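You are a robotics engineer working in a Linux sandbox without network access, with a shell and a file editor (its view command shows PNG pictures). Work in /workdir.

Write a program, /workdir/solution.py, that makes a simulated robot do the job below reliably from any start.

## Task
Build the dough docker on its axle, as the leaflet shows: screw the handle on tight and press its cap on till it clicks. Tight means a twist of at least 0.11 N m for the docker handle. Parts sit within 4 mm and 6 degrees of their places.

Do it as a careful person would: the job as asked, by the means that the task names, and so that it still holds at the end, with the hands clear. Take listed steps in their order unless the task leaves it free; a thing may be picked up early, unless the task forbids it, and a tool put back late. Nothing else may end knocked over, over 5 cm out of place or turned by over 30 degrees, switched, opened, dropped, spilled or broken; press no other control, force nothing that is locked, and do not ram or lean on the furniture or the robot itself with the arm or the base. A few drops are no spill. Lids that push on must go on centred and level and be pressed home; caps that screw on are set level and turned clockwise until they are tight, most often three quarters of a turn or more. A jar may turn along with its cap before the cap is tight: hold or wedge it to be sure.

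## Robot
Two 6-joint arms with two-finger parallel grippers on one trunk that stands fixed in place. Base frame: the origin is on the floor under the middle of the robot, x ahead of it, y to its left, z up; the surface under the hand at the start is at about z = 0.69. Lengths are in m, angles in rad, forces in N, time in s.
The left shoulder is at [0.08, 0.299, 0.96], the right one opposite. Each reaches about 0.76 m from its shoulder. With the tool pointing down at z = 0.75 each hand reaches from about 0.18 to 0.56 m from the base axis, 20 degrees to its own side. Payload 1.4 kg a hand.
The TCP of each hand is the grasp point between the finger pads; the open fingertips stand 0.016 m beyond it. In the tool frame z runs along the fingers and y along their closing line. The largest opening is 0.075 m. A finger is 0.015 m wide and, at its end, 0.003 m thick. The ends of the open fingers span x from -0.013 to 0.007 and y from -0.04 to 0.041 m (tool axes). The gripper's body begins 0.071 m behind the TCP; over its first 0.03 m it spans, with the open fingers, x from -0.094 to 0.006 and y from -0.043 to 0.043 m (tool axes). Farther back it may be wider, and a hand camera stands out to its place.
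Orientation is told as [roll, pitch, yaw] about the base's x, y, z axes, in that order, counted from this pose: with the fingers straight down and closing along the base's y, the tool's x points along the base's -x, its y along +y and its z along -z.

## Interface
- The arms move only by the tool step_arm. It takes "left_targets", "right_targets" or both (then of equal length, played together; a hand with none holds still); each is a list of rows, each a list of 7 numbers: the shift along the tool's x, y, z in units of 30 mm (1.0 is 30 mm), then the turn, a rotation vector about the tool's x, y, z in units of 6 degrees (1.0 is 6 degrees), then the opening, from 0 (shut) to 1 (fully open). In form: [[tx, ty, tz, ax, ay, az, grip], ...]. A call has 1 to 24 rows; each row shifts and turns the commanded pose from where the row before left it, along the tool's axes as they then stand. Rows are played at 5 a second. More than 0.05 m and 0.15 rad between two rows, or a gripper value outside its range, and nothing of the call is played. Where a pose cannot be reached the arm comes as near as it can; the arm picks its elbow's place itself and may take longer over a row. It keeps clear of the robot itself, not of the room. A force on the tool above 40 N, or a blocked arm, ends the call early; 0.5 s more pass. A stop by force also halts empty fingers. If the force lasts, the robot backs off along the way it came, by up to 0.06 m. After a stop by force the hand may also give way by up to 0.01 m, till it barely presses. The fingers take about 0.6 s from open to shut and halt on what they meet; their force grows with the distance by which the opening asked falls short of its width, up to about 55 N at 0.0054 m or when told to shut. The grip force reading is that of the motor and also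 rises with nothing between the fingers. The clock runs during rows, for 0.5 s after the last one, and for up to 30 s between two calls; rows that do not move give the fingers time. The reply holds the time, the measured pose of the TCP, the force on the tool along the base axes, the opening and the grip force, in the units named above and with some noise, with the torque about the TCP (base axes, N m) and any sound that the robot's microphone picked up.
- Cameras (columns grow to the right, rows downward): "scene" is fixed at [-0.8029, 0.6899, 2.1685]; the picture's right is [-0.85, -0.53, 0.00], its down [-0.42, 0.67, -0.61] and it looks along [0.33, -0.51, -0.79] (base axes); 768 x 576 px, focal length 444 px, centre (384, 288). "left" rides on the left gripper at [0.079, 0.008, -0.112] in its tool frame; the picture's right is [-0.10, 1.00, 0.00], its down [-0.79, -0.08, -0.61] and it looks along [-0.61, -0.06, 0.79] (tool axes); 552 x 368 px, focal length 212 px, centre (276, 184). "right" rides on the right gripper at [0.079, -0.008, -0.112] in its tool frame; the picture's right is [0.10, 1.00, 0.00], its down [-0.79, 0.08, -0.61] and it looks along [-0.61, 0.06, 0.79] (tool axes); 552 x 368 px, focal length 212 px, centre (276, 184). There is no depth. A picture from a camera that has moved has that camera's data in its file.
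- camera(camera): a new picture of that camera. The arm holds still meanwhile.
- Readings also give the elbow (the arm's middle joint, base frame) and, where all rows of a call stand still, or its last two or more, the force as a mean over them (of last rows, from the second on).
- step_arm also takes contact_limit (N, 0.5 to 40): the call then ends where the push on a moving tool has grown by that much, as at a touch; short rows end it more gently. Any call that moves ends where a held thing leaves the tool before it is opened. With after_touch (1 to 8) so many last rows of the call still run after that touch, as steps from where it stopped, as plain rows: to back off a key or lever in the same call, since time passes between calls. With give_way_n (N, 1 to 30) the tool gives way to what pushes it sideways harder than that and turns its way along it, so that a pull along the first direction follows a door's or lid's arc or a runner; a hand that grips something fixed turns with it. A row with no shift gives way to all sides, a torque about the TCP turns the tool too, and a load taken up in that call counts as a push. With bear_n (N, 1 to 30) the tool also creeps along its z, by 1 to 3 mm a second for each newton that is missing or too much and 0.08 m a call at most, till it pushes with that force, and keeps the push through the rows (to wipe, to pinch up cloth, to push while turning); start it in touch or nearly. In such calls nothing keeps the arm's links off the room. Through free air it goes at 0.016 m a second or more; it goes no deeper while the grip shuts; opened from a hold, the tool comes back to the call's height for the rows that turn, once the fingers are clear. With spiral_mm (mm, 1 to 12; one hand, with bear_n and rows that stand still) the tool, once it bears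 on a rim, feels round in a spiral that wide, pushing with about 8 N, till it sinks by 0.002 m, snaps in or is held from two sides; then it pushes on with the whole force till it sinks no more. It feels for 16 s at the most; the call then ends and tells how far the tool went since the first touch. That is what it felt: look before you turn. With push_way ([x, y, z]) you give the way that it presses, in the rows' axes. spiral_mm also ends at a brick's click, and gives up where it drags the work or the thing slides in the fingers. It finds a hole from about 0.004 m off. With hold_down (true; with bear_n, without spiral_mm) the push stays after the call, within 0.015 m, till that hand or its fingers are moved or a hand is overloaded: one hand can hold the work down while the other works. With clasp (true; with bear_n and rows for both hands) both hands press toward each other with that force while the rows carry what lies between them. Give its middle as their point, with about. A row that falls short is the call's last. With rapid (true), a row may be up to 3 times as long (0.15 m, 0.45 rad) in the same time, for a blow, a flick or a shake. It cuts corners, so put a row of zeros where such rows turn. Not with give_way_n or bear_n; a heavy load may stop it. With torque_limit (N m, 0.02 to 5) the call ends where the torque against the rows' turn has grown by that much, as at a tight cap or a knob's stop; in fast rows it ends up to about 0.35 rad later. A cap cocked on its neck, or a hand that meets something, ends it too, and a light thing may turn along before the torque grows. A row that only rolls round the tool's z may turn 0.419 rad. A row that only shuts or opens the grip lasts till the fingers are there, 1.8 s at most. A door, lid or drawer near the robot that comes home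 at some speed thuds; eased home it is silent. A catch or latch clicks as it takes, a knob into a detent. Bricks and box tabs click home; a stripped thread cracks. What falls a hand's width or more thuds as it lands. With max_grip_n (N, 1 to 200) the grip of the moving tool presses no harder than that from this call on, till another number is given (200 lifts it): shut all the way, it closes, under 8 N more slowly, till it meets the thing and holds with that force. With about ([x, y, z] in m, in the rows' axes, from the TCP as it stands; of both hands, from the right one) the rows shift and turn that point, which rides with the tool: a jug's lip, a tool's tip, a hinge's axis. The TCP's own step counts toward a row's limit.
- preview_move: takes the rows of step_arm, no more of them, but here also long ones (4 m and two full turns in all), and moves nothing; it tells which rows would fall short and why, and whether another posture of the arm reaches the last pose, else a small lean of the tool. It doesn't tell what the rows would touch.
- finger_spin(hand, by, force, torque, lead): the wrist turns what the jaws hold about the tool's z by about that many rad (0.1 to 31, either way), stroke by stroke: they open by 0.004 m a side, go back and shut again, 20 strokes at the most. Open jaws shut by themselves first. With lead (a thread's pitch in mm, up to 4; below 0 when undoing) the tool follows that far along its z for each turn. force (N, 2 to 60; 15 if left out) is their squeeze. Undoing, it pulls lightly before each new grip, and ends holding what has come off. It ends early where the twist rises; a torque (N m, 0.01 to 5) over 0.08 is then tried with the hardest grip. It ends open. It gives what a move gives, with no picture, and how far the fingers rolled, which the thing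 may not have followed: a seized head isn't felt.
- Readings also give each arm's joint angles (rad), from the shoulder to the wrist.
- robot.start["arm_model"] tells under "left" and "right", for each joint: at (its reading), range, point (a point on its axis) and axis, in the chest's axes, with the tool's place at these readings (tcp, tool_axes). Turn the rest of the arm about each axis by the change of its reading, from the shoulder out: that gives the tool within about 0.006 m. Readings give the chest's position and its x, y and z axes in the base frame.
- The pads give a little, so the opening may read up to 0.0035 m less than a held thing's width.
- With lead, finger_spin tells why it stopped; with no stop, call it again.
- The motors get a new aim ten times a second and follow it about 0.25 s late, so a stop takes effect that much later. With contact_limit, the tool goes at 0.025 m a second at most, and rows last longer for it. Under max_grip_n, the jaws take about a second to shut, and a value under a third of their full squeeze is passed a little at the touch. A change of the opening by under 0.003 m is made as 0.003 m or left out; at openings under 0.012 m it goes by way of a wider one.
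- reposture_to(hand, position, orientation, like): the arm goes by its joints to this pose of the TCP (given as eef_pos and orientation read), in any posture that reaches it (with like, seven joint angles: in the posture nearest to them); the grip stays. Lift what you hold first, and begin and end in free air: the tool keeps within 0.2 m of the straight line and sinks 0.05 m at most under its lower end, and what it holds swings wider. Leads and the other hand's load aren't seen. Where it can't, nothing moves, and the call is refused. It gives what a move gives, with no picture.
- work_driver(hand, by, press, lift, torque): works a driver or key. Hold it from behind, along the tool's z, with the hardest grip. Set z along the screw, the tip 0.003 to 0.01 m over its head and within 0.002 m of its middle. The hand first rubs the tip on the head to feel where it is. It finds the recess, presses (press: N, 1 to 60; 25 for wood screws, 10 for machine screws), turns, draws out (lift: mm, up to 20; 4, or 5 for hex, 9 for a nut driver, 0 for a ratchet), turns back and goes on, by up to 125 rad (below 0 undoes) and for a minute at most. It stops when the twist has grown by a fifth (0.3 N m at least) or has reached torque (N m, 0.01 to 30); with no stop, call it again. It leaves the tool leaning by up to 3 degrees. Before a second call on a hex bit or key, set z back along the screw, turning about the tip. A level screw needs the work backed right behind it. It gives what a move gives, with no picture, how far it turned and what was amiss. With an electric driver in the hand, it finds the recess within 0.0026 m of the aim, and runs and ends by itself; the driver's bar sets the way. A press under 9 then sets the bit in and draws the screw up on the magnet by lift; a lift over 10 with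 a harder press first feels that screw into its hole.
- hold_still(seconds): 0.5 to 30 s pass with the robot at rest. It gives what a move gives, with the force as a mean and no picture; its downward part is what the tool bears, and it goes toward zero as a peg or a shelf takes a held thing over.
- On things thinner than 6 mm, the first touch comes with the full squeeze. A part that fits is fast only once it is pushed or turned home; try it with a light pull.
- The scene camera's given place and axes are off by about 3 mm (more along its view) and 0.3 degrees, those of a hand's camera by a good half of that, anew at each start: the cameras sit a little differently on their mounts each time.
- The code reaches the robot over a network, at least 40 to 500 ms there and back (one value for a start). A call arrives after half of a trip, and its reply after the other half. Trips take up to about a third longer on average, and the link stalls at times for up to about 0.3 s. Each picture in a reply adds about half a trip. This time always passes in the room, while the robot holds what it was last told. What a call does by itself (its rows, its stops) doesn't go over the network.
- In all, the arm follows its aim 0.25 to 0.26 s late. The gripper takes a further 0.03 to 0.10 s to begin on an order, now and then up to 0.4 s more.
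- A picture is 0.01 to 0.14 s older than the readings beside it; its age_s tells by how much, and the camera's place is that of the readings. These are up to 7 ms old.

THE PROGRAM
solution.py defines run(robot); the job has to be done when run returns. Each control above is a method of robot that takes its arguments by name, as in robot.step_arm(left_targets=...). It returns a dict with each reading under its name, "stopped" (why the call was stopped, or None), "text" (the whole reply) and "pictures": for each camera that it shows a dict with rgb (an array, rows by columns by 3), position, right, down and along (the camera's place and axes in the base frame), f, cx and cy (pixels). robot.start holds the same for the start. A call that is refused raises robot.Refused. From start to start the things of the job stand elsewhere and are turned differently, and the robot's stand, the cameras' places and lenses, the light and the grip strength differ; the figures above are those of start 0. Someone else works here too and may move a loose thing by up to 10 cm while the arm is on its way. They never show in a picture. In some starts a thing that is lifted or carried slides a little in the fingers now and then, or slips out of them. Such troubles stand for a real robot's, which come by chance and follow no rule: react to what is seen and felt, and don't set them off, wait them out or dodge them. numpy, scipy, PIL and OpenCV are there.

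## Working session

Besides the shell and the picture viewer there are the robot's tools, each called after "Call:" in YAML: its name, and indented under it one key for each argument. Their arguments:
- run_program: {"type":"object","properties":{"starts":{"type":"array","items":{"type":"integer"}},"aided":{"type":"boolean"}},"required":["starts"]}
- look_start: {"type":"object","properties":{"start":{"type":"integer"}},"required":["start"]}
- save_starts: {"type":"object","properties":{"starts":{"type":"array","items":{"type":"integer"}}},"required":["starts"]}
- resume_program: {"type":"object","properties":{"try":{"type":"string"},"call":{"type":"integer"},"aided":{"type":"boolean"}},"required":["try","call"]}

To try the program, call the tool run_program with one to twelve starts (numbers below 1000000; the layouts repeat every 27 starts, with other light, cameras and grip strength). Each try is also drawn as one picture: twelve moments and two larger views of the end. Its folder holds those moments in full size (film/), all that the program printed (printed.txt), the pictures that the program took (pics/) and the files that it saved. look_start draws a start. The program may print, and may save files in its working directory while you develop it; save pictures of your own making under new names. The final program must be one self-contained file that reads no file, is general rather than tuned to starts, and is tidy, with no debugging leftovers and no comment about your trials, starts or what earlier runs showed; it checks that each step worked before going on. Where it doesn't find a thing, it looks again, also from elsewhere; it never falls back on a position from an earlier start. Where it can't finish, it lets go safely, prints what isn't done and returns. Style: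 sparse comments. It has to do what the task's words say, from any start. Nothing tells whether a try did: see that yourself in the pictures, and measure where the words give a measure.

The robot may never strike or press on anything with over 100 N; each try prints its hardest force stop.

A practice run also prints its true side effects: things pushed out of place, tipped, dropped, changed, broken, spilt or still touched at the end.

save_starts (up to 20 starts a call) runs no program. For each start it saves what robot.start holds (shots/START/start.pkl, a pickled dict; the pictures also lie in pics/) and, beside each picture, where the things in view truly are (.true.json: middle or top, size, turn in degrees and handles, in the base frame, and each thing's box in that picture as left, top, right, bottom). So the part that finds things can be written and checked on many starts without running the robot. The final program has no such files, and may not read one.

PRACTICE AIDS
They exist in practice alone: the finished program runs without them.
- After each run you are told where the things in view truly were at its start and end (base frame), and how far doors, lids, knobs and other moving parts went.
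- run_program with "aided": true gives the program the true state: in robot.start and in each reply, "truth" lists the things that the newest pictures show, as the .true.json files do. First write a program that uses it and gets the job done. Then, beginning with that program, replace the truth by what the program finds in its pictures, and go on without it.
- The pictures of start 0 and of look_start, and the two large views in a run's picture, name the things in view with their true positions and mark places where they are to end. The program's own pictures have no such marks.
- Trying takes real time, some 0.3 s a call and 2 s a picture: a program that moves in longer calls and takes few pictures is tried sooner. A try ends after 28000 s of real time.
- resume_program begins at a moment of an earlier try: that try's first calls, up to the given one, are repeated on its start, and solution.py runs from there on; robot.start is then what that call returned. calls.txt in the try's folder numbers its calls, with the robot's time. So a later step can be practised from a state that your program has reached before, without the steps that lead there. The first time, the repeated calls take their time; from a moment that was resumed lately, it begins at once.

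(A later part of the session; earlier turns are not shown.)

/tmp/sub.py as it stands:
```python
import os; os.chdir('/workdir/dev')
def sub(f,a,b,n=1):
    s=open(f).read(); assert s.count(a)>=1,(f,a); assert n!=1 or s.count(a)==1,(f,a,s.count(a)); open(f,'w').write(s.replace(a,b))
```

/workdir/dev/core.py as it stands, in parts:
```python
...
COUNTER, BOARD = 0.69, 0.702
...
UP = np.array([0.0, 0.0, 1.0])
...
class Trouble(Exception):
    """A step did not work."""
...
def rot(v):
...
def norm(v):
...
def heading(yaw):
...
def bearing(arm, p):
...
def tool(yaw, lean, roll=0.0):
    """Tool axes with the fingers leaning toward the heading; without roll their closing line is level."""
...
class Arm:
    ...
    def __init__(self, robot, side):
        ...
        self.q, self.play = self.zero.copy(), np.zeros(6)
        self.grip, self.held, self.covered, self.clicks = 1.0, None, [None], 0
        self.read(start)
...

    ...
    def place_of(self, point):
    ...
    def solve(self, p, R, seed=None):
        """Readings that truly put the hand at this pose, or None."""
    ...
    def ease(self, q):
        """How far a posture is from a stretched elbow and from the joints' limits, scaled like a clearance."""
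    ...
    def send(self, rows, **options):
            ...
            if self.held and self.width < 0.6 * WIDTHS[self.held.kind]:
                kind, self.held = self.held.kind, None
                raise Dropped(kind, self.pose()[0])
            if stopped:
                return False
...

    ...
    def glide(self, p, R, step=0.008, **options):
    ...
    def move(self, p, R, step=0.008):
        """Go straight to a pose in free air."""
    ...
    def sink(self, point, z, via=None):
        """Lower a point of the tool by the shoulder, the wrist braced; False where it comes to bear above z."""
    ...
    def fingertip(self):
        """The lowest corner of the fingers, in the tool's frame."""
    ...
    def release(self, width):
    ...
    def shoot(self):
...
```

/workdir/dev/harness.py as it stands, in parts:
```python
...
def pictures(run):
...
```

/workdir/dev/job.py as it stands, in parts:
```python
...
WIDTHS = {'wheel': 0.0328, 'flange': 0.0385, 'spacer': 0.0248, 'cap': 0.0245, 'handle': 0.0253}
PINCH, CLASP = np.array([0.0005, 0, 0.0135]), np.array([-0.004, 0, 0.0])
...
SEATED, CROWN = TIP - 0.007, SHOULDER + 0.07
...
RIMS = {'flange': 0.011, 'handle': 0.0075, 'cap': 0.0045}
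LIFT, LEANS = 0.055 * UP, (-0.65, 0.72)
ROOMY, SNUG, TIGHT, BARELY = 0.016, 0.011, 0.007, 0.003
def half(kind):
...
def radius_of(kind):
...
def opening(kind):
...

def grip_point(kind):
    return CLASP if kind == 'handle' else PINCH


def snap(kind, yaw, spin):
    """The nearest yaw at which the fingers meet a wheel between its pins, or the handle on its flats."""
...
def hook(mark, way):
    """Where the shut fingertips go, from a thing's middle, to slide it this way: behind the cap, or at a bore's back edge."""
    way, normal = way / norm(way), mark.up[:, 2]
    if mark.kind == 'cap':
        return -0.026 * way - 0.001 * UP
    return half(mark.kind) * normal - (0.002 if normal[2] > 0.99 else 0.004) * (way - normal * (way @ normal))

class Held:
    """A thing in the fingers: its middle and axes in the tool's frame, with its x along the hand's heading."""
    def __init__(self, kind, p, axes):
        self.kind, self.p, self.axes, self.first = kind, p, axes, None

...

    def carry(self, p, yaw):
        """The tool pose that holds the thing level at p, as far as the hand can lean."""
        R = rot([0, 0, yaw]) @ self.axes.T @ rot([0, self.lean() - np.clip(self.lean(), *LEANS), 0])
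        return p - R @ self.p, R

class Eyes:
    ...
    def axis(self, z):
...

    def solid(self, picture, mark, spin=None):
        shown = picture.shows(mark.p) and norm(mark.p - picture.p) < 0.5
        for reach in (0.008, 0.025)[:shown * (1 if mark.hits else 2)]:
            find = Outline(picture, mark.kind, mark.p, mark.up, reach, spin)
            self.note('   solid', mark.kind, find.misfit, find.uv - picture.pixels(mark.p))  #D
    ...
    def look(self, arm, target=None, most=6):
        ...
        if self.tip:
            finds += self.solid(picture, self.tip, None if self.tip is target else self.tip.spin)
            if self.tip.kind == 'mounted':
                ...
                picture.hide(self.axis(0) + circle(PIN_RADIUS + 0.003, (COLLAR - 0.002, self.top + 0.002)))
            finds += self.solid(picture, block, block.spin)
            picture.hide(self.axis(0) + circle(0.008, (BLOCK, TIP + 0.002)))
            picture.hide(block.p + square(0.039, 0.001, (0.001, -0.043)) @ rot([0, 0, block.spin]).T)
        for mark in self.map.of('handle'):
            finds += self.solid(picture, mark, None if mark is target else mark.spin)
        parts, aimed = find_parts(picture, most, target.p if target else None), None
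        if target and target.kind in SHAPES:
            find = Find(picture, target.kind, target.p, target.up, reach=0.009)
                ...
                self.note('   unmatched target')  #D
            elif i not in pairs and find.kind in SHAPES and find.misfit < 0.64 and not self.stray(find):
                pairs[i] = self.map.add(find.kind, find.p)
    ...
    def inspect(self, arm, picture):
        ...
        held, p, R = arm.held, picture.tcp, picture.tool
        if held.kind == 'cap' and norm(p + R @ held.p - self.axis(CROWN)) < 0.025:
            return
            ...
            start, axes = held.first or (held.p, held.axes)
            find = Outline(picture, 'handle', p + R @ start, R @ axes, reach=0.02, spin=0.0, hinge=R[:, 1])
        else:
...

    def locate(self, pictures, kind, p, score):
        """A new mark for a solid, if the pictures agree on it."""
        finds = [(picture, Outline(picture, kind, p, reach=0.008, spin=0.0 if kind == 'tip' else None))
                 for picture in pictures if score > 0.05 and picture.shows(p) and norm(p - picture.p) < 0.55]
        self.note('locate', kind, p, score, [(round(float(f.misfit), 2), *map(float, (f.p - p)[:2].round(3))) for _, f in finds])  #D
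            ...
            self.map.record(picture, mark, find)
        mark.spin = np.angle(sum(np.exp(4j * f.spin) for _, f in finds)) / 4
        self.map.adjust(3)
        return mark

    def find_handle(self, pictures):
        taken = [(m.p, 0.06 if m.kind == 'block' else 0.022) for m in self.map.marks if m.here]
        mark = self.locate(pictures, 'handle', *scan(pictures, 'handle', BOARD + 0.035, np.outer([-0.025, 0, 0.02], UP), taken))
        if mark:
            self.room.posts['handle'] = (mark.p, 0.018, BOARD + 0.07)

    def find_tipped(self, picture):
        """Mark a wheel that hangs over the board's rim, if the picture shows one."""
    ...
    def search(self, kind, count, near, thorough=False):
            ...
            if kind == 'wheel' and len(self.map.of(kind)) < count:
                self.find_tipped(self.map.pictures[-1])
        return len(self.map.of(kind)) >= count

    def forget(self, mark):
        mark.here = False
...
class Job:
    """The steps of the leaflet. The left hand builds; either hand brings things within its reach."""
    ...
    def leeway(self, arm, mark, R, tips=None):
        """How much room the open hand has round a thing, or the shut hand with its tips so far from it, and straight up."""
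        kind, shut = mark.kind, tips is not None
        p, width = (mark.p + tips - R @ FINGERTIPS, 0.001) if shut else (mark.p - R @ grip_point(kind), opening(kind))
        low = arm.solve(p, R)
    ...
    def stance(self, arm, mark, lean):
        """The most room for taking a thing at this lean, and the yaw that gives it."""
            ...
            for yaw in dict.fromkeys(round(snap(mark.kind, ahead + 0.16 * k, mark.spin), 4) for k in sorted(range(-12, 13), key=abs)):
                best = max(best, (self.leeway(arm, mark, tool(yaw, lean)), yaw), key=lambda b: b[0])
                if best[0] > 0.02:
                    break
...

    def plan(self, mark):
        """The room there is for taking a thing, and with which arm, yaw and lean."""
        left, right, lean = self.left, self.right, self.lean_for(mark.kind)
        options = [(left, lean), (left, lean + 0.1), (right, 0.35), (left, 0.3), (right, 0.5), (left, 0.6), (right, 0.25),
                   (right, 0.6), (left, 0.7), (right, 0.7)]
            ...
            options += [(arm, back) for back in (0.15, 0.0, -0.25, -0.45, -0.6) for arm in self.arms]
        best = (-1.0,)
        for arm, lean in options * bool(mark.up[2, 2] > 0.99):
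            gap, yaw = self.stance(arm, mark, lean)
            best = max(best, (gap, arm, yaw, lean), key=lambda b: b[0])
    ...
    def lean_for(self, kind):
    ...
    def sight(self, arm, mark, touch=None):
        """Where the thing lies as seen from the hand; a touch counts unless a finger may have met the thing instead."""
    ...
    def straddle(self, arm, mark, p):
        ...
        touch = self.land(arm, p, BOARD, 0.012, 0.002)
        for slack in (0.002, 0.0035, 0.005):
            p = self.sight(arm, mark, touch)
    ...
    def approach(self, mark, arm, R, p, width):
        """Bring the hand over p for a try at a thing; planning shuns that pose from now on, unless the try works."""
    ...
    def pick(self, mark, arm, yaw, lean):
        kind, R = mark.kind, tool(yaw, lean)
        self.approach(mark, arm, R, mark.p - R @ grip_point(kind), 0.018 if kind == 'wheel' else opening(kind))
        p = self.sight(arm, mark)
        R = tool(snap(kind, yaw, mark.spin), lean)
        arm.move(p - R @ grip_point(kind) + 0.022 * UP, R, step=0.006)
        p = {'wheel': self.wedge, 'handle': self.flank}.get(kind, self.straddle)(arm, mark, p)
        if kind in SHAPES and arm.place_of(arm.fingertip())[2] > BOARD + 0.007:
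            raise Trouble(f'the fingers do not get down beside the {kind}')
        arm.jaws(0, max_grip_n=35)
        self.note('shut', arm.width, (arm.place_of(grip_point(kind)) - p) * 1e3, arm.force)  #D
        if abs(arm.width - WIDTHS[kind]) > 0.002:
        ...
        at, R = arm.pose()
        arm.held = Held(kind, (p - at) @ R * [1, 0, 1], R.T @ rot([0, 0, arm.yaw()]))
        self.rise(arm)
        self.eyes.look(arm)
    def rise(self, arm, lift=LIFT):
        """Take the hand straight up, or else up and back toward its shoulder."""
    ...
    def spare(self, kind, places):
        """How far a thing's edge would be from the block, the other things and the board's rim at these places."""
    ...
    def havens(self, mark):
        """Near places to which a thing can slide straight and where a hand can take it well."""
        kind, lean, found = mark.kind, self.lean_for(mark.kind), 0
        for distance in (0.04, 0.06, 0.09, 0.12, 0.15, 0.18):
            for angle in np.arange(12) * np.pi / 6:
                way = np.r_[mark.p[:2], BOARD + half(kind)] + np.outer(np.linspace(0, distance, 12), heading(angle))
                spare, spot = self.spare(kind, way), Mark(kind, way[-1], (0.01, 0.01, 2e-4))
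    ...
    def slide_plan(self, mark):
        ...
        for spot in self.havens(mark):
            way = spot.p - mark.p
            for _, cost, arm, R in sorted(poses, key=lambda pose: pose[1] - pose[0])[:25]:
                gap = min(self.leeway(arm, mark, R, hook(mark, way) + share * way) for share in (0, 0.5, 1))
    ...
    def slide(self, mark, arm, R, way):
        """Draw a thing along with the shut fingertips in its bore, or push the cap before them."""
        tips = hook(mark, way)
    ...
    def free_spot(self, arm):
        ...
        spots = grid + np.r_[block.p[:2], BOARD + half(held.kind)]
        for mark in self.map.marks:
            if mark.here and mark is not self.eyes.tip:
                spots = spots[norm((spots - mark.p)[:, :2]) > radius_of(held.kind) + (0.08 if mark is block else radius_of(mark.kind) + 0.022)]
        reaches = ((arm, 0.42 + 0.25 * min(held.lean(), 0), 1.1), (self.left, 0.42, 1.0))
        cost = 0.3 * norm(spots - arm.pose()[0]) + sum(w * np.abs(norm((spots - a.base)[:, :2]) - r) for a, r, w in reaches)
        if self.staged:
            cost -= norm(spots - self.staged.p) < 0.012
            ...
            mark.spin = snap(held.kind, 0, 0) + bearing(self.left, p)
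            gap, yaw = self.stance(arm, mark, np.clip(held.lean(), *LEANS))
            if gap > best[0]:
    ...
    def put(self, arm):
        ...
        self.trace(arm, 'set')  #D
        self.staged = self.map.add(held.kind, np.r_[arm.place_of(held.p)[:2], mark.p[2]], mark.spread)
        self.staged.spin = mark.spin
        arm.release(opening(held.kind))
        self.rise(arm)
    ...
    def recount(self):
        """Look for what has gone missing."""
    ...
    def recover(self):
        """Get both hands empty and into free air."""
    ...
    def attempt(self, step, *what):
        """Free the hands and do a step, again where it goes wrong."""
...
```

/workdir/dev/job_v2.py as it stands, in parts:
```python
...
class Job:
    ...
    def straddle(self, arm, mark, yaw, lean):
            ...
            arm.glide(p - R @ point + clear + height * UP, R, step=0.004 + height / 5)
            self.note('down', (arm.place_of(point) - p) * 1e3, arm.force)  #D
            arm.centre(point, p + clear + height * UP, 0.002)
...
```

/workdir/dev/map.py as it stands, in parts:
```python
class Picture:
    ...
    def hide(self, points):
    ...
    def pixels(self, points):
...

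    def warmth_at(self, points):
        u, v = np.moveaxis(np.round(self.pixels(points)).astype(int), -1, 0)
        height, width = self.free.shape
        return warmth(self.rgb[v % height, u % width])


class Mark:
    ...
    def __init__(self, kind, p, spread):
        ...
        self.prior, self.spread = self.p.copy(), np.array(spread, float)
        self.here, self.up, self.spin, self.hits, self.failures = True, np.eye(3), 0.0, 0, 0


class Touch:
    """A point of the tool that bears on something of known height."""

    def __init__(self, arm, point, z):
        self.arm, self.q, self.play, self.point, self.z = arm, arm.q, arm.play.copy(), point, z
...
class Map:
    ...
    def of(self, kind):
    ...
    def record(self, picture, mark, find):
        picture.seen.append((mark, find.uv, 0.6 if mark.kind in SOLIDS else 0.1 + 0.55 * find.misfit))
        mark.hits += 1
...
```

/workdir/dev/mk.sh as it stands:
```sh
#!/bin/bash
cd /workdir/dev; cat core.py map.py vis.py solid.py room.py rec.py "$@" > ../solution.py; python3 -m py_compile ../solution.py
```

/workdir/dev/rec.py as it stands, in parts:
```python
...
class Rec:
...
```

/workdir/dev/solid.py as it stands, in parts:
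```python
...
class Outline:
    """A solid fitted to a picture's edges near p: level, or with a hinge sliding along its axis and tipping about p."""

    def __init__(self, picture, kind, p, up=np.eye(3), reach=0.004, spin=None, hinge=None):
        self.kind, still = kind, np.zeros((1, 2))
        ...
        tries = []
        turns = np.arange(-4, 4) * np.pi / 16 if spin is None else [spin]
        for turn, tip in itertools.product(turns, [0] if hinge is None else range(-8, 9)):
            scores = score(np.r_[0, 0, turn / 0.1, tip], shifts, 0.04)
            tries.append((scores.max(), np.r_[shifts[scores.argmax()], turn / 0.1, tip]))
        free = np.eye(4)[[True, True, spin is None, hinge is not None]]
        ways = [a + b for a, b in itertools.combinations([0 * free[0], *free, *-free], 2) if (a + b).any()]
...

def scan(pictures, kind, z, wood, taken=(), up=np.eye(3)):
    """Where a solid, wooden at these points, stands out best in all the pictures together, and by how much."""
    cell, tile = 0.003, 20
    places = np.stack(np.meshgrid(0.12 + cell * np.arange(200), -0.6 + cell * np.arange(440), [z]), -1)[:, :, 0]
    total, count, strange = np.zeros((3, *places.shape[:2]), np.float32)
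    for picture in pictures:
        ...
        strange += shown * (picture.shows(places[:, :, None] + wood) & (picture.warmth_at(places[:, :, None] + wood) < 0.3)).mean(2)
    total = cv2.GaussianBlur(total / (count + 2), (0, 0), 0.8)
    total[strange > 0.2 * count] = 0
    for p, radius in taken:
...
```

```bash
cd /workdir && cp dev/job.py dev/job_v7.py && cp dev/core.py dev/core_v7.py && cp dev/solid.py dev/solid_v7.py && cp dev/map.py dev/map_v7.py && PYTHONPATH=/tmp python3 - <<'E'
from sub import *
# core
sub('core.py',"self.grip, self.held, self.covered, self.clicks = 1.0, None, [None], 0","self.grip, self.held, self.covered, self.clicks, self.dropped = 1.0, None, [None], 0, set()")
sub('core.py',"""                kind, self.held = self.held.kind, None
""","""                kind, self.held = self.held.kind, None
                self.dropped.add(kind)
""")
# map
sub('map.py',"""        self.here, self.up, self.spin, self.hits, self.failures = True, np.eye(3), 0.0, 0, 0
""","""        self.here, self.up, self.spin, self.hits, self.failures = True, np.eye(3), 0.0, 0, 0
        self.upturned = False

    @property
    def on_side(self):
        return self.up[2, 2] < 0.5
""")
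sub('map.py',"0.6 if mark.kind in SOLIDS else 0.1","0.6 if isinstance(find, Outline) else 0.1")
# solid
sub('solid.py',"""    \"\"\"A solid fitted to a picture's edges near p: level, or with a hinge sliding along its axis and tipping about p.\"\"\"

    def __init__(self, picture, kind, p, up=np.eye(3), reach=0.004, spin=None, hinge=None):""","""    \"\"\"A solid fitted to a picture's edges near p: level, or with a hinge sliding along its axis and tipping about p.\"\"\"

    def __init__(self, picture, kind, p, up, reach, spin=0.0, turning=False, hinge=None):""")
sub('solid.py',"""        turns = np.arange(-4, 4) * np.pi / 16 if spin is None else [spin]
""","""        turns = spin + np.arange(-4, 4) * np.pi / 16 if turning else [spin]
""")
sub('solid.py',"[True, True, spin is None, hinge is not None]","[True, True, turning, hinge is not None]")
sub('solid.py','''def scan(pictures, kind, z, wood, taken=(), up=np.eye(3)):
    """Where a solid, wooden at these points, stands out best in all the pictures together, and by how much."""''','''def scan(pictures, kind, z, wood, taken=(), up=np.eye(3), plain=None):
    """Where a solid stands out best in all the pictures together, and by how much; wood and plain say where wood is and is not."""''')
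sub('solid.py',"total, count, strange = np.zeros((3, *places.shape[:2]), np.float32)","total, count, strange, marked = np.zeros((4, *places.shape[:2]), np.float32)")
sub('solid.py',"""    total = cv2.GaussianBlur(total / (count + 2), (0, 0), 0.8)
""","""        marked += shown if plain is None else shown * cv2.dilate(np.uint8(picture.warmth_at(places + plain) < 0.3), np.ones((3, 3)))
    total = cv2.GaussianBlur(total / (count + 2), (0, 0), 0.8) * np.sqrt(marked / np.maximum(count, 1))
""")
# job
sub('job.py',"""def grip_point(kind):
    return CLASP if kind == 'handle' else PINCH
""","""def grip_point(kind, on_side=False):
    return CLASP if kind == 'handle' and not on_side else PINCH
""")
sub('job.py',"""    if mark.kind == 'cap':
        return -0.026 * way - 0.001 * UP
""","""    if mark.on_side:
        return -0.022 * way + 0.45 * radius_of(mark.kind) * UP
    if mark.kind == 'cap':
        return -0.026 * way - 0.001 * UP
""")
sub('job.py','''"""Where the shut fingertips go, from a thing's middle, to slide it this way: behind the cap, or at a bore's back edge."""''','''"""Where the shut fingertips go, from a thing's middle, to move it this way: behind it, or at its bore's back edge."""''')
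sub('job.py',"self.kind, self.p, self.axes, self.first = kind, p, axes, None","self.kind, self.p, self.axes, self.first, self.upturned = kind, p, axes, None, False")
sub('job.py',"""    def carry(self, p, yaw):
        \"\"\"The tool pose that holds the thing level at p, as far as the hand can lean.\"\"\"
        R = rot([0, 0, yaw]) @ self.axes.T @ rot([0, self.lean() - np.clip(self.lean(), *LEANS), 0])
""","""    def safe_lean(self):
        return np.clip(self.lean(), *((-0.8, 0.85) if self.kind == 'handle' else (-0.65, 0.72)))

    def carry(self, p, yaw):
        \"\"\"The tool pose that holds the thing level at p, as far as the hand can lean.\"\"\"
        R = rot([0, 0, yaw]) @ self.axes.T @ rot([0, self.lean() - self.safe_lean(), 0])
""")
sub('job.py',"LIFT, LEANS = 0.055 * UP, (-0.65, 0.72)","LIFT = 0.055 * UP")
sub('job.py',"self.stance(arm, mark, np.clip(held.lean(), *LEANS))","self.stance(arm, mark, held.safe_lean())")
sub('job.py',"    def solid(self, picture, mark, spin=None):","""    def tumbled(self, kind):
        return any(kind in arm.dropped for arm in self.arms)

    def solid(self, picture, mark, turning=False):""")
sub('job.py',"Outline(picture, mark.kind, mark.p, mark.up, reach, spin)","Outline(picture, mark.kind, mark.p, mark.up, reach, mark.spin, turning)")
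sub('job.py',"self.solid(picture, self.tip, None if self.tip is target else self.tip.spin)","self.solid(picture, self.tip, self.tip is target)")
sub('job.py',"self.solid(picture, block, block.spin)","self.solid(picture, block)")
sub('job.py',"""        for mark in self.map.of('handle'):
            finds += self.solid(picture, mark, None if mark is target else mark.spin)
""","""        for mark in self.map.marks:
            if mark.here and (mark.kind == 'handle' or mark.on_side):
                finds += self.solid(picture, mark, mark is target)
                if mark.kind in SHAPES:
                    picture.hide(mark.p + circle(radius_of(mark.kind), (-0.015, 0.015)))
""")
sub('job.py',"        if target and target.kind in SHAPES:","        if target and target.kind in SHAPES and not target.on_side:")
sub('job.py',"elif i not in pairs and find.kind in SHAPES and find.misfit","elif i not in pairs and find in parts and find.misfit")
sub('job.py',"""        if held.kind == 'cap' and norm(p + R @ held.p - self.axis(CROWN)) < 0.025:""","""        if held.upturned or held.kind == 'cap' and norm(p + R @ held.p - self.axis(CROWN)) < 0.025:""")
sub('job.py',"Outline(picture, 'handle', p + R @ start, R @ axes, reach=0.02, spin=0.0, hinge=R[:, 1])","Outline(picture, 'handle', p + R @ start, R @ axes, 0.02, hinge=R[:, 1])")
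sub('job.py',"""    def locate(self, pictures, kind, p, score):
        \"\"\"A new mark for a solid, if the pictures agree on it.\"\"\"
        finds = [(picture, Outline(picture, kind, p, reach=0.008, spin=0.0 if kind == 'tip' else None))
""","""    def locate(self, pictures, kind, p, score, up=np.eye(3), spin=0.0):
        \"\"\"A new mark for a solid, if the pictures agree on it.\"\"\"
        finds = [(picture, Outline(picture, kind, p, up, 0.008, spin, kind != 'tip'))
""")
sub('job.py',"""        mark.spin = np.angle(sum(np.exp(4j * f.spin) for _, f in finds)) / 4
""","""        mark.up, mark.spin = up, spin + np.angle(sum(np.exp(4j * (f.spin - spin)) for _, f in finds)) / 4
""")
sub('job.py',"""    def find_handle(self, pictures):
        taken = [(m.p, 0.06 if m.kind == 'block' else 0.022) for m in self.map.marks if m.here]
        mark = self.locate(pictures, 'handle', *scan(pictures, 'handle', BOARD + 0.035, np.outer([-0.025, 0, 0.02], UP), taken))
        if mark:
            self.room.posts['handle'] = (mark.p, 0.018, BOARD + 0.07)
""","""    def taken(self):
        return [(m.p, 0.06 if m.kind == 'block' else 0.022) for m in self.map.marks if m.here]

    def find_handle(self, pictures):
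        mark = self.locate(pictures, 'handle', *scan(pictures, 'handle', BOARD + 0.035, np.outer([-0.025, 0, 0.02], UP), self.taken()))
        if mark:
            self.room.posts['handle'] = (mark.p, 0.018, BOARD + 0.07)

    def find_on_side(self, pictures, kind):
        \"\"\"Mark a part that stands on its rim, or the handle where it lies; its metal foot tells which way round.\"\"\"
        high, tries = WIDTHS[kind] / 2, []
        for spin in np.arange(12 if kind == 'handle' else 6) * np.pi / 6:
            plain = 0.9 * high * UP - 0.033 * heading(spin) * (kind == 'handle')
            p, score = scan(pictures, kind, BOARD + high, circle(0.05, [-high], 12), self.taken(), rot([0, 0, spin]) @ ON_SIDE, plain)
            tries.append((p, score * (self.room.inland(p) > 0), ON_SIDE, spin))
        mark = self.locate(pictures, kind, *max(tries, key=lambda t: t[1]))
        if mark: self.note('   on side', kind, mark.p, np.degrees(mark.spin), self.truth(mark.p))  #D
        if mark and kind == 'handle':
            self.room.posts['handle'] = (mark.p, 0.037, BOARD + 2 * high)

    def hollow(self, p):
        \"\"\"Whether the last picture shows the recess of a cap that lies at p.\"\"\"
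        picture = self.map.pictures[-1]
        inner, outer = [np.median(picture.colour_at(p + circle(radius, [half('cap')]))) + 3 for radius in (0.003, 0.0102)]
        self.note('   hollow', inner, outer, self.truth(p))  #D
        return inner < 0.77 * outer
""")
sub('map.py',"""    def warmth_at(self, points):
        u, v = np.moveaxis(np.round(self.pixels(points)).astype(int), -1, 0)
        height, width = self.free.shape
        return warmth(self.rgb[v % height, u % width])
""","""    def colour_at(self, points):
        u, v = np.moveaxis(np.round(self.pixels(points)).astype(int), -1, 0)
        height, width = self.free.shape
        return self.rgb[v % height, u % width]

    def warmth_at(self, points):
        return warmth(self.colour_at(points))
""")
sub('job.py',"""                self.find_tipped(self.map.pictures[-1])
""","""                self.find_tipped(self.map.pictures[-1])
            elif len(self.map.of(kind)) < count and (thorough or self.tumbled(kind)):
                self.find_on_side(self.map.pictures[-3:], kind)
""")
sub('job.py',"""(mark.p - R @ grip_point(kind), opening(kind))""","""(mark.p - R @ grip_point(kind, mark.on_side), opening(kind))""")
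sub('job.py',"""                best = max(best, (self.leeway(arm, mark, tool(yaw, lean)), yaw), key=lambda b: b[0])
""","""                if not mark.on_side or np.cos(yaw - mark.spin) * np.sign(lean) < -0.9:
                    best = max(best, (self.leeway(arm, mark, tool(yaw, lean)), yaw), key=lambda b: b[0])
""")
sub('job.py',"""    def plan(self, mark):
        \"\"\"The room there is for taking a thing, and with which arm, yaw and lean.\"\"\"
        left, right, lean = self.left, self.right, self.lean_for(mark.kind)
""","""    def grips(self, mark):
        \"\"\"The arms and leans with which a thing may be taken, the handiest first; a steep lean lets the hand turn it up.\"\"\"
        left, right, lean = self.left, self.right, self.lean_for(mark.kind)
        if mark.upturned or mark.on_side and mark.kind == 'handle':
            return [(arm, lean) for lean in ((0.7,) if mark.upturned else (0.7, -0.65, 0.6, -0.55)) for arm in self.arms]
""")
sub('job.py',"""        best = (-1.0,)
        for arm, lean in options * bool(mark.up[2, 2] > 0.99):
""","""        return options if mark.up[2, 2] > 0.99 else []

    def plan(self, mark):
        \"\"\"The room there is for taking a thing, and with which arm, yaw and lean.\"\"\"
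        best = (-1.0,)
        for arm, lean in self.grips(mark):
""")
sub('job.py',"        for slack in (0.002, 0.0035, 0.005):","        for slack in () if mark.on_side else (0.002, 0.0035, 0.005):")
sub('job.py',"""        kind, R = mark.kind, tool(yaw, lean)
        self.approach(mark, arm, R, mark.p - R @ grip_point(kind), 0.018 if kind == 'wheel' else opening(kind))
        p = self.sight(arm, mark)
        R = tool(snap(kind, yaw, mark.spin), lean)
        arm.move(p - R @ grip_point(kind) + 0.022 * UP, R, step=0.006)
        p = {'wheel': self.wedge, 'handle': self.flank}.get(kind, self.straddle)(arm, mark, p)
        if kind in SHAPES and arm.place_of(arm.fingertip())[2] > BOARD + 0.007:
""","""        kind, R, point = mark.kind, tool(yaw, lean), grip_point(mark.kind, mark.on_side)
        self.approach(mark, arm, R, mark.p - R @ point, 0.018 if kind == 'wheel' else opening(kind))
        p = self.sight(arm, mark)
        if kind == 'cap' and self.eyes.tumbled(kind) and not mark.upturned and self.eyes.hollow(p):
            mark.upturned = True
            raise Trouble('the cap lies upside down')
        R = tool(snap(kind, yaw, mark.spin), lean)
        arm.move(p - R @ point + 0.022 * UP, R, step=0.006)
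        p = (self.flank if point is CLASP else self.wedge if kind == 'wheel' else self.straddle)(arm, mark, p)
        if point is PINCH and arm.place_of(arm.fingertip())[2] > BOARD + 0.007:
""")
sub('job.py',"(arm.place_of(grip_point(kind)) - p) * 1e3, arm.force)  #D","(arm.place_of(point) - p) * 1e3, arm.force)  #D")
sub('job.py',"""        arm.held = Held(kind, (p - at) @ R * [1, 0, 1], R.T @ rot([0, 0, arm.yaw()]))
""","""        tip = -np.sign(lean) * np.pi / 2 * (mark.on_side or mark.upturned)
        arm.held = Held(kind, (p - at) @ R * [1, 0, 1], R.T @ rot([0, 0, arm.yaw()]) @ rot([0, tip, 0]))
        arm.held.upturned = mark.upturned
""")
sub('job.py',"""            for angle in np.arange(12) * np.pi / 6:
""","""            for angle in angles:
""")
sub('job.py',"""        kind, lean, found = mark.kind, self.lean_for(mark.kind), 0
""","""        kind, lean, found, angles = mark.kind, self.lean_for(mark.kind), 0, np.arange(12) * np.pi / 6
        if mark.on_side:
            angles = [mark.spin] if mark is self.staged else [mark.spin, mark.spin + np.pi]
""")
sub('job.py',"""            way = spot.p - mark.p
""","""            way = spot.p - mark.p if not mark.on_side else (spot.p - mark.p) * [1, 1, 0]
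""")
sub('job.py','''"""Draw a thing along with the shut fingertips in its bore, or push the cap before them."""''','''"""Draw a thing along with the shut fingertips in its bore; push the cap before them, and what stands on its rim over."""''')
sub('job.py',"""        if mark.kind == 'cap':
            arm.glide(p + tips""","""        if mark.kind == 'cap' or mark.on_side:
            arm.glide(p + tips""")
sub('job.py',"""        self.staged = self.map.add(held.kind, np.r_[arm.place_of(held.p)[:2], mark.p[2]], mark.spread)
        self.staged.spin = mark.spin
""","""        if held.upturned:
            mark.p[2], mark.up, mark.spin = BOARD + radius_of(held.kind), ON_SIDE, yaw
        self.staged = self.map.add(held.kind, np.r_[arm.place_of(held.p)[:2], mark.p[2]], mark.spread)
        self.staged.up, self.staged.spin = mark.up, mark.spin
""")
E
cat > dev/x9.py <<'E'


def run(robot):
    robot = Rec(robot)
    job = Job(robot); eyes = job.eyes
    try:
        job.attempt(eyes.survey)
        job.lost += [(kind, eyes.tip.p) for kind in job.due]; job.recount()
        job.room.posts['stack'] = (eyes.tip.p, PIN_RADIUS, 0.9)
        dice = np.random.default_rng(int(1e4 * abs(job.left.zero[0]) + 1e6 * abs(eyes.tip.p[0])))
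        def upset(kind):
            gap, yaw, arm, mark = max(((*job.stance(a, m, 0.7), a, m) for a in job.arms for m in job.map.of(kind)), key=lambda t: t[0])
            job.pick(mark, arm, yaw, 0.7)
            held = arm.held
            held.axes = held.axes @ rot([0, -np.pi / 2, 0])
            if kind != 'handle': held.safe_lean = lambda: -0.72
            high = 0.05 if kind == 'handle' else radius_of(kind)
            for _ in range(6000):
                p = np.r_[job.room.block.p[:2] + dice.uniform(-1, 1, 2) * [0.15, 0.35], BOARD + high]
                yaw = bearing(arm, p) + dice.uniform(-1.9, 1.9)
                if job.spare(kind, p[None])[0] < (0.045 if kind == 'handle' else 0.025): continue
                qs = [arm.solve(*held.carry(p + k * LIFT, yaw)) for k in (0, 1)]
                if all(arm.ease(q) > 0.008 and job.room.gaps(arm, q, but=['arm'])[0].min() > 0.012 for q in qs): break
            else:
                held.axes = held.axes @ rot([0, np.pi / 2, 0]); held.safe_lean = lambda: 0.68
                raise Trouble('no spot')
            job.room.park(job.arms[arm is job.left])
            job.room.travel(arm, arm.solve(*held.carry(p + LIFT, yaw)))
            arm.glide(*held.carry(p + (0.0 if kind == 'handle' else 0.01) * UP, yaw), step=0.006)
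            if kind != 'handle':
                arm.sink(held.p, p[2] - 0.01)
            at = arm.place_of(held.p)
            arm.release(opening(kind)); job.rise(arm); arm.shoot()
            job.note('UPSET', kind, at, job.truth(at))
            arm.dropped.add(kind); job.lost.append((kind, at))
            for m in job.map.of(kind): m.kind = 'wheel'
            job.due[kind] = 1
        for kind in ('handle', 'cap', 'spacer', 'flange'):
            try:
                job.recover()
                others = job.map.of(kind)
                upset(kind)
                for m in others: m.kind = kind
                job.due[kind] = len(job.map.of(kind)) + 1
                old = job.map.of(kind); of = job.map.of
                job.attempt(job.recount)
                job.map.of = lambda k: [m for m in of(k) if m not in old]
                job.due[kind] = 1
                job.attempt(job.fetch, kind)
                job.note('FETCHED', kind, job.left.held.lean(), job.truth(job.left.place_of(job.left.held.p)))
                job.recover()
            except Trouble as t:
                job.note('TROUBLE GAVE UP', t)
            job.map.__dict__.pop('of', None)
    except Exception:
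        import traceback; robot.note(traceback.format_exc())
    robot.note('END'); robot.save(); print(' ' * 2500)
E
grep -n "LEANS\|spin=None\|Outline(" dev/job.py dev/solid.py; dev/mk.sh job.py x9.py
```

```text
dev/job.py:93:            find = Outline(picture, mark.kind, mark.p, mark.up, reach, mark.spin, turning)
dev/job.py:154:            find = Outline(picture, 'handle', p + R @ start, R @ axes, 0.02, hinge=R[:, 1])
dev/job.py:222:        finds = [(picture, Outline(picture, kind, p, up, 0.008, spin, kind != 'tip'))
```

Call:
run_program:
  starts: [3,7,5]
  aided: true

```text
start 3: the program ran to its end; ended at 783 s after 258 calls; force stops 0; side effects: none; picture: runs/034_start3/film.png
truly, at the start (base frame, m): end flange middle [0.354, 0.175, 0.706], turned -90.0 degrees; pin wheel middle [0.594, 0.201, 0.706], turned 29.0 degrees; spacer ring middle [0.569, 0.03, 0.706], turned -56.0 degrees; pin wheel middle [0.621, 0.337, 0.706], turned -3.0 degrees; spacer ring middle [0.559, -0.04, 0.706], turned -22.0 degrees; pin wheel middle [0.473, 0.51, 0.706], turned -71.0 degrees; spacer ring middle [0.574, -0.11, 0.706], turned 12.0 degrees; pin wheel middle [0.501, 0.248, 0.706], turned 39.0 degrees; spacer ring middle [0.493, 0.062, 0.706], turned 125.0 degrees; pin wheel middle [0.484, 0.365, 0.706], turned 63.0 degrees; spacer ring middle [0.479, -0.05, 0.706], turned 80.0 degrees; pin wheel middle [0.348, 0.414, 0.706], turned 39.0 degrees; spacer ring middle [0.494, -0.12, 0.706], turned 114.0 degrees; pin wheel middle [0.383, 0.321, 0.706], turned -69.0 degrees; end flange middle [0.354, 0.095, 0.706], turned 148.0 degrees; docker handle middle [0.534, -0.185, 0.737], turned -90.0 degrees
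truly, at the end (base frame, m): end flange middle [0.311, 0.148, 0.721], turned -165.0 degrees; pin wheel middle [0.594, 0.201, 0.706], turned 29.0 degrees; pin wheel middle [0.621, 0.337, 0.706], turned -3.0 degrees; spacer ring middle [0.305, -0.034, 0.706], turned 38.0 degrees; pin wheel middle [0.473, 0.51, 0.706], turned -71.0 degrees; spacer ring middle [0.574, -0.11, 0.706], turned 12.0 degrees; pin wheel middle [0.501, 0.248, 0.706], turned 39.0 degrees; pin wheel middle [0.484, 0.365, 0.706], turned 63.0 degrees; spacer ring middle [0.479, -0.05, 0.706], turned 80.0 degrees; pin wheel middle [0.348, 0.414, 0.706], turned 39.0 degrees; spacer ring middle [0.494, -0.12, 0.706], turned 114.0 degrees; pin wheel middle [0.383, 0.321, 0.706], turned -69.0 degrees; end flange middle [0.354, 0.095, 0.706], turned 148.0 degrees; docker handle middle [0.396, -0.163, 0.715], turned -141.0 degrees; handle cap middle [0.315, 0.023, 0.708], turned -100.0 degrees; long wooden board middle [0.459, 0.14, 0.718], turned -90.0 degrees

start 7: the program ran to its end; ended at 913 s after 346 calls; force stops 0; side effects: none; picture: runs/034_start7/film.png
truly, at the start (base frame, m): end flange middle [0.354, 0.075, 0.706], turned -90.0 degrees; pin wheel middle [0.573, 0.093, 0.706], turned 40.0 degrees; spacer ring middle [0.569, -0.07, 0.706], turned -56.0 degrees; pin wheel middle [0.455, 0.143, 0.706], turned -145.0 degrees; spacer ring middle [0.559, -0.14, 0.706], turned -22.0 degrees; pin wheel middle [0.364, 0.193, 0.706], turned -3.0 degrees; spacer ring middle [0.574, -0.21, 0.706], turned 12.0 degrees; pin wheel middle [0.56, 0.377, 0.706], turned 159.0 degrees; spacer ring middle [0.538, -0.02, 0.706], turned 17.0 degrees; pin wheel middle [0.478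, 0.233, 0.706], turned -24.0 degrees; spacer ring middle [0.479, -0.15, 0.706], turned 80.0 degrees; pin wheel middle [0.326, 0.288, 0.706], turned 90.0 degrees; spacer ring middle [0.494, -0.22, 0.706], turned 114.0 degrees; pin wheel middle [0.425, 0.381, 0.706], turned 108.0 degrees; end flange middle [0.354, -0.005, 0.706], turned 148.0 degrees; docker handle middle [0.534, -0.285, 0.737], turned -90.0 degrees
truly, at the end (base frame, m): end flange middle [0.479, 0.321, 0.706], turned -166.0 degrees; pin wheel middle [0.573, 0.093, 0.706], turned 40.0 degrees; spacer ring middle [0.569, -0.07, 0.706], turned -56.0 degrees; pin wheel middle [0.455, 0.143, 0.706], turned -145.0 degrees; spacer ring middle [0.559, -0.14, 0.706], turned -22.0 degrees; spacer ring middle [0.574, -0.21, 0.706], turned 12.0 degrees; pin wheel middle [0.56, 0.377, 0.706], turned 159.0 degrees; pin wheel middle [0.478, 0.233, 0.706], turned -24.0 degrees; spacer ring middle [0.479, -0.15, 0.706], turned 80.0 degrees; spacer ring middle [0.494, -0.22, 0.706], turned 114.0 degrees; pin wheel middle [0.425, 0.381, 0.706], turned 108.0 degrees; docker handle middle [0.369, -0.118, 0.737], turned 37.0 degrees; docker axle middle [0.459, 0.04, 0.81], turned -90.0 degrees; long wooden board middle [0.459, 0.04, 0.718], turned -90.0 degrees; docker leaflet middle [0.771, 0.058, 0.823], turned -90.0 degrees

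start 5: the program ran to its end; ended at 827 s after 311 calls; force stops 0; side effects: none; picture: runs/034_start5/film.png
truly, at the start (base frame, m): end flange middle [0.304, 0.175, 0.706], turned -90.0 degrees; pin wheel middle [0.564, 0.284, 0.706], turned 18.0 degrees; spacer ring middle [0.519, 0.03, 0.706], turned -56.0 degrees; pin wheel middle [0.553, 0.4, 0.706], turned -122.0 degrees; spacer ring middle [0.509, -0.04, 0.706], turned -22.0 degrees; pin wheel middle [0.406, 0.462, 0.706], turned -53.0 degrees; spacer ring middle [0.524, -0.11, 0.706], turned 12.0 degrees; pin wheel middle [0.424, 0.236, 0.706], turned 5.0 degrees; spacer ring middle [0.373, 0.028, 0.706], turned 30.0 degrees; pin wheel middle [0.356, 0.367, 0.706], turned -155.0 degrees; spacer ring middle [0.429, -0.05, 0.706], turned 80.0 degrees; pin wheel middle [0.463, 0.552, 0.706], turned -168.0 degrees; spacer ring middle [0.444, -0.12, 0.706], turned 114.0 degrees; pin wheel middle [0.316, 0.253, 0.706], turned 74.0 degrees; end flange middle [0.304, 0.095, 0.706], turned 148.0 degrees; docker handle middle [0.484, -0.185, 0.737], turned -90.0 degrees
truly, at the end (base frame, m): end flange middle [0.304, 0.175, 0.706], turned -90.0 degrees; pin wheel middle [0.564, 0.284, 0.706], turned 18.0 degrees; pin wheel middle [0.553, 0.4, 0.706], turned -122.0 degrees; spacer ring middle [0.509, -0.04, 0.706], turned -22.0 degrees; pin wheel middle [0.406, 0.462, 0.706], turned -53.0 degrees; spacer ring middle [0.521, -0.122, 0.706], turned 8.0 degrees; pin wheel middle [0.424, 0.236, 0.706], turned 5.0 degrees; spacer ring middle [0.385, 0.023, 0.706], turned 10.0 degrees; pin wheel middle [0.349, 0.364, 0.706], turned -155.0 degrees; spacer ring middle [0.461, 0.376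, 0.706], turned 11.0 degrees; pin wheel middle [0.463, 0.552, 0.706], turned -168.0 degrees; spacer ring middle [0.444, -0.12, 0.706], turned 114.0 degrees; pin wheel middle [0.316, 0.253, 0.706], turned 74.0 degrees; end flange middle [0.274, 0.417, 0.721], turned -122.0 degrees; docker handle middle [0.359, -0.113, 0.715], turned 44.0 degrees; handle cap middle [0.476, 0.165, 0.708], turned 39.0 degrees
```

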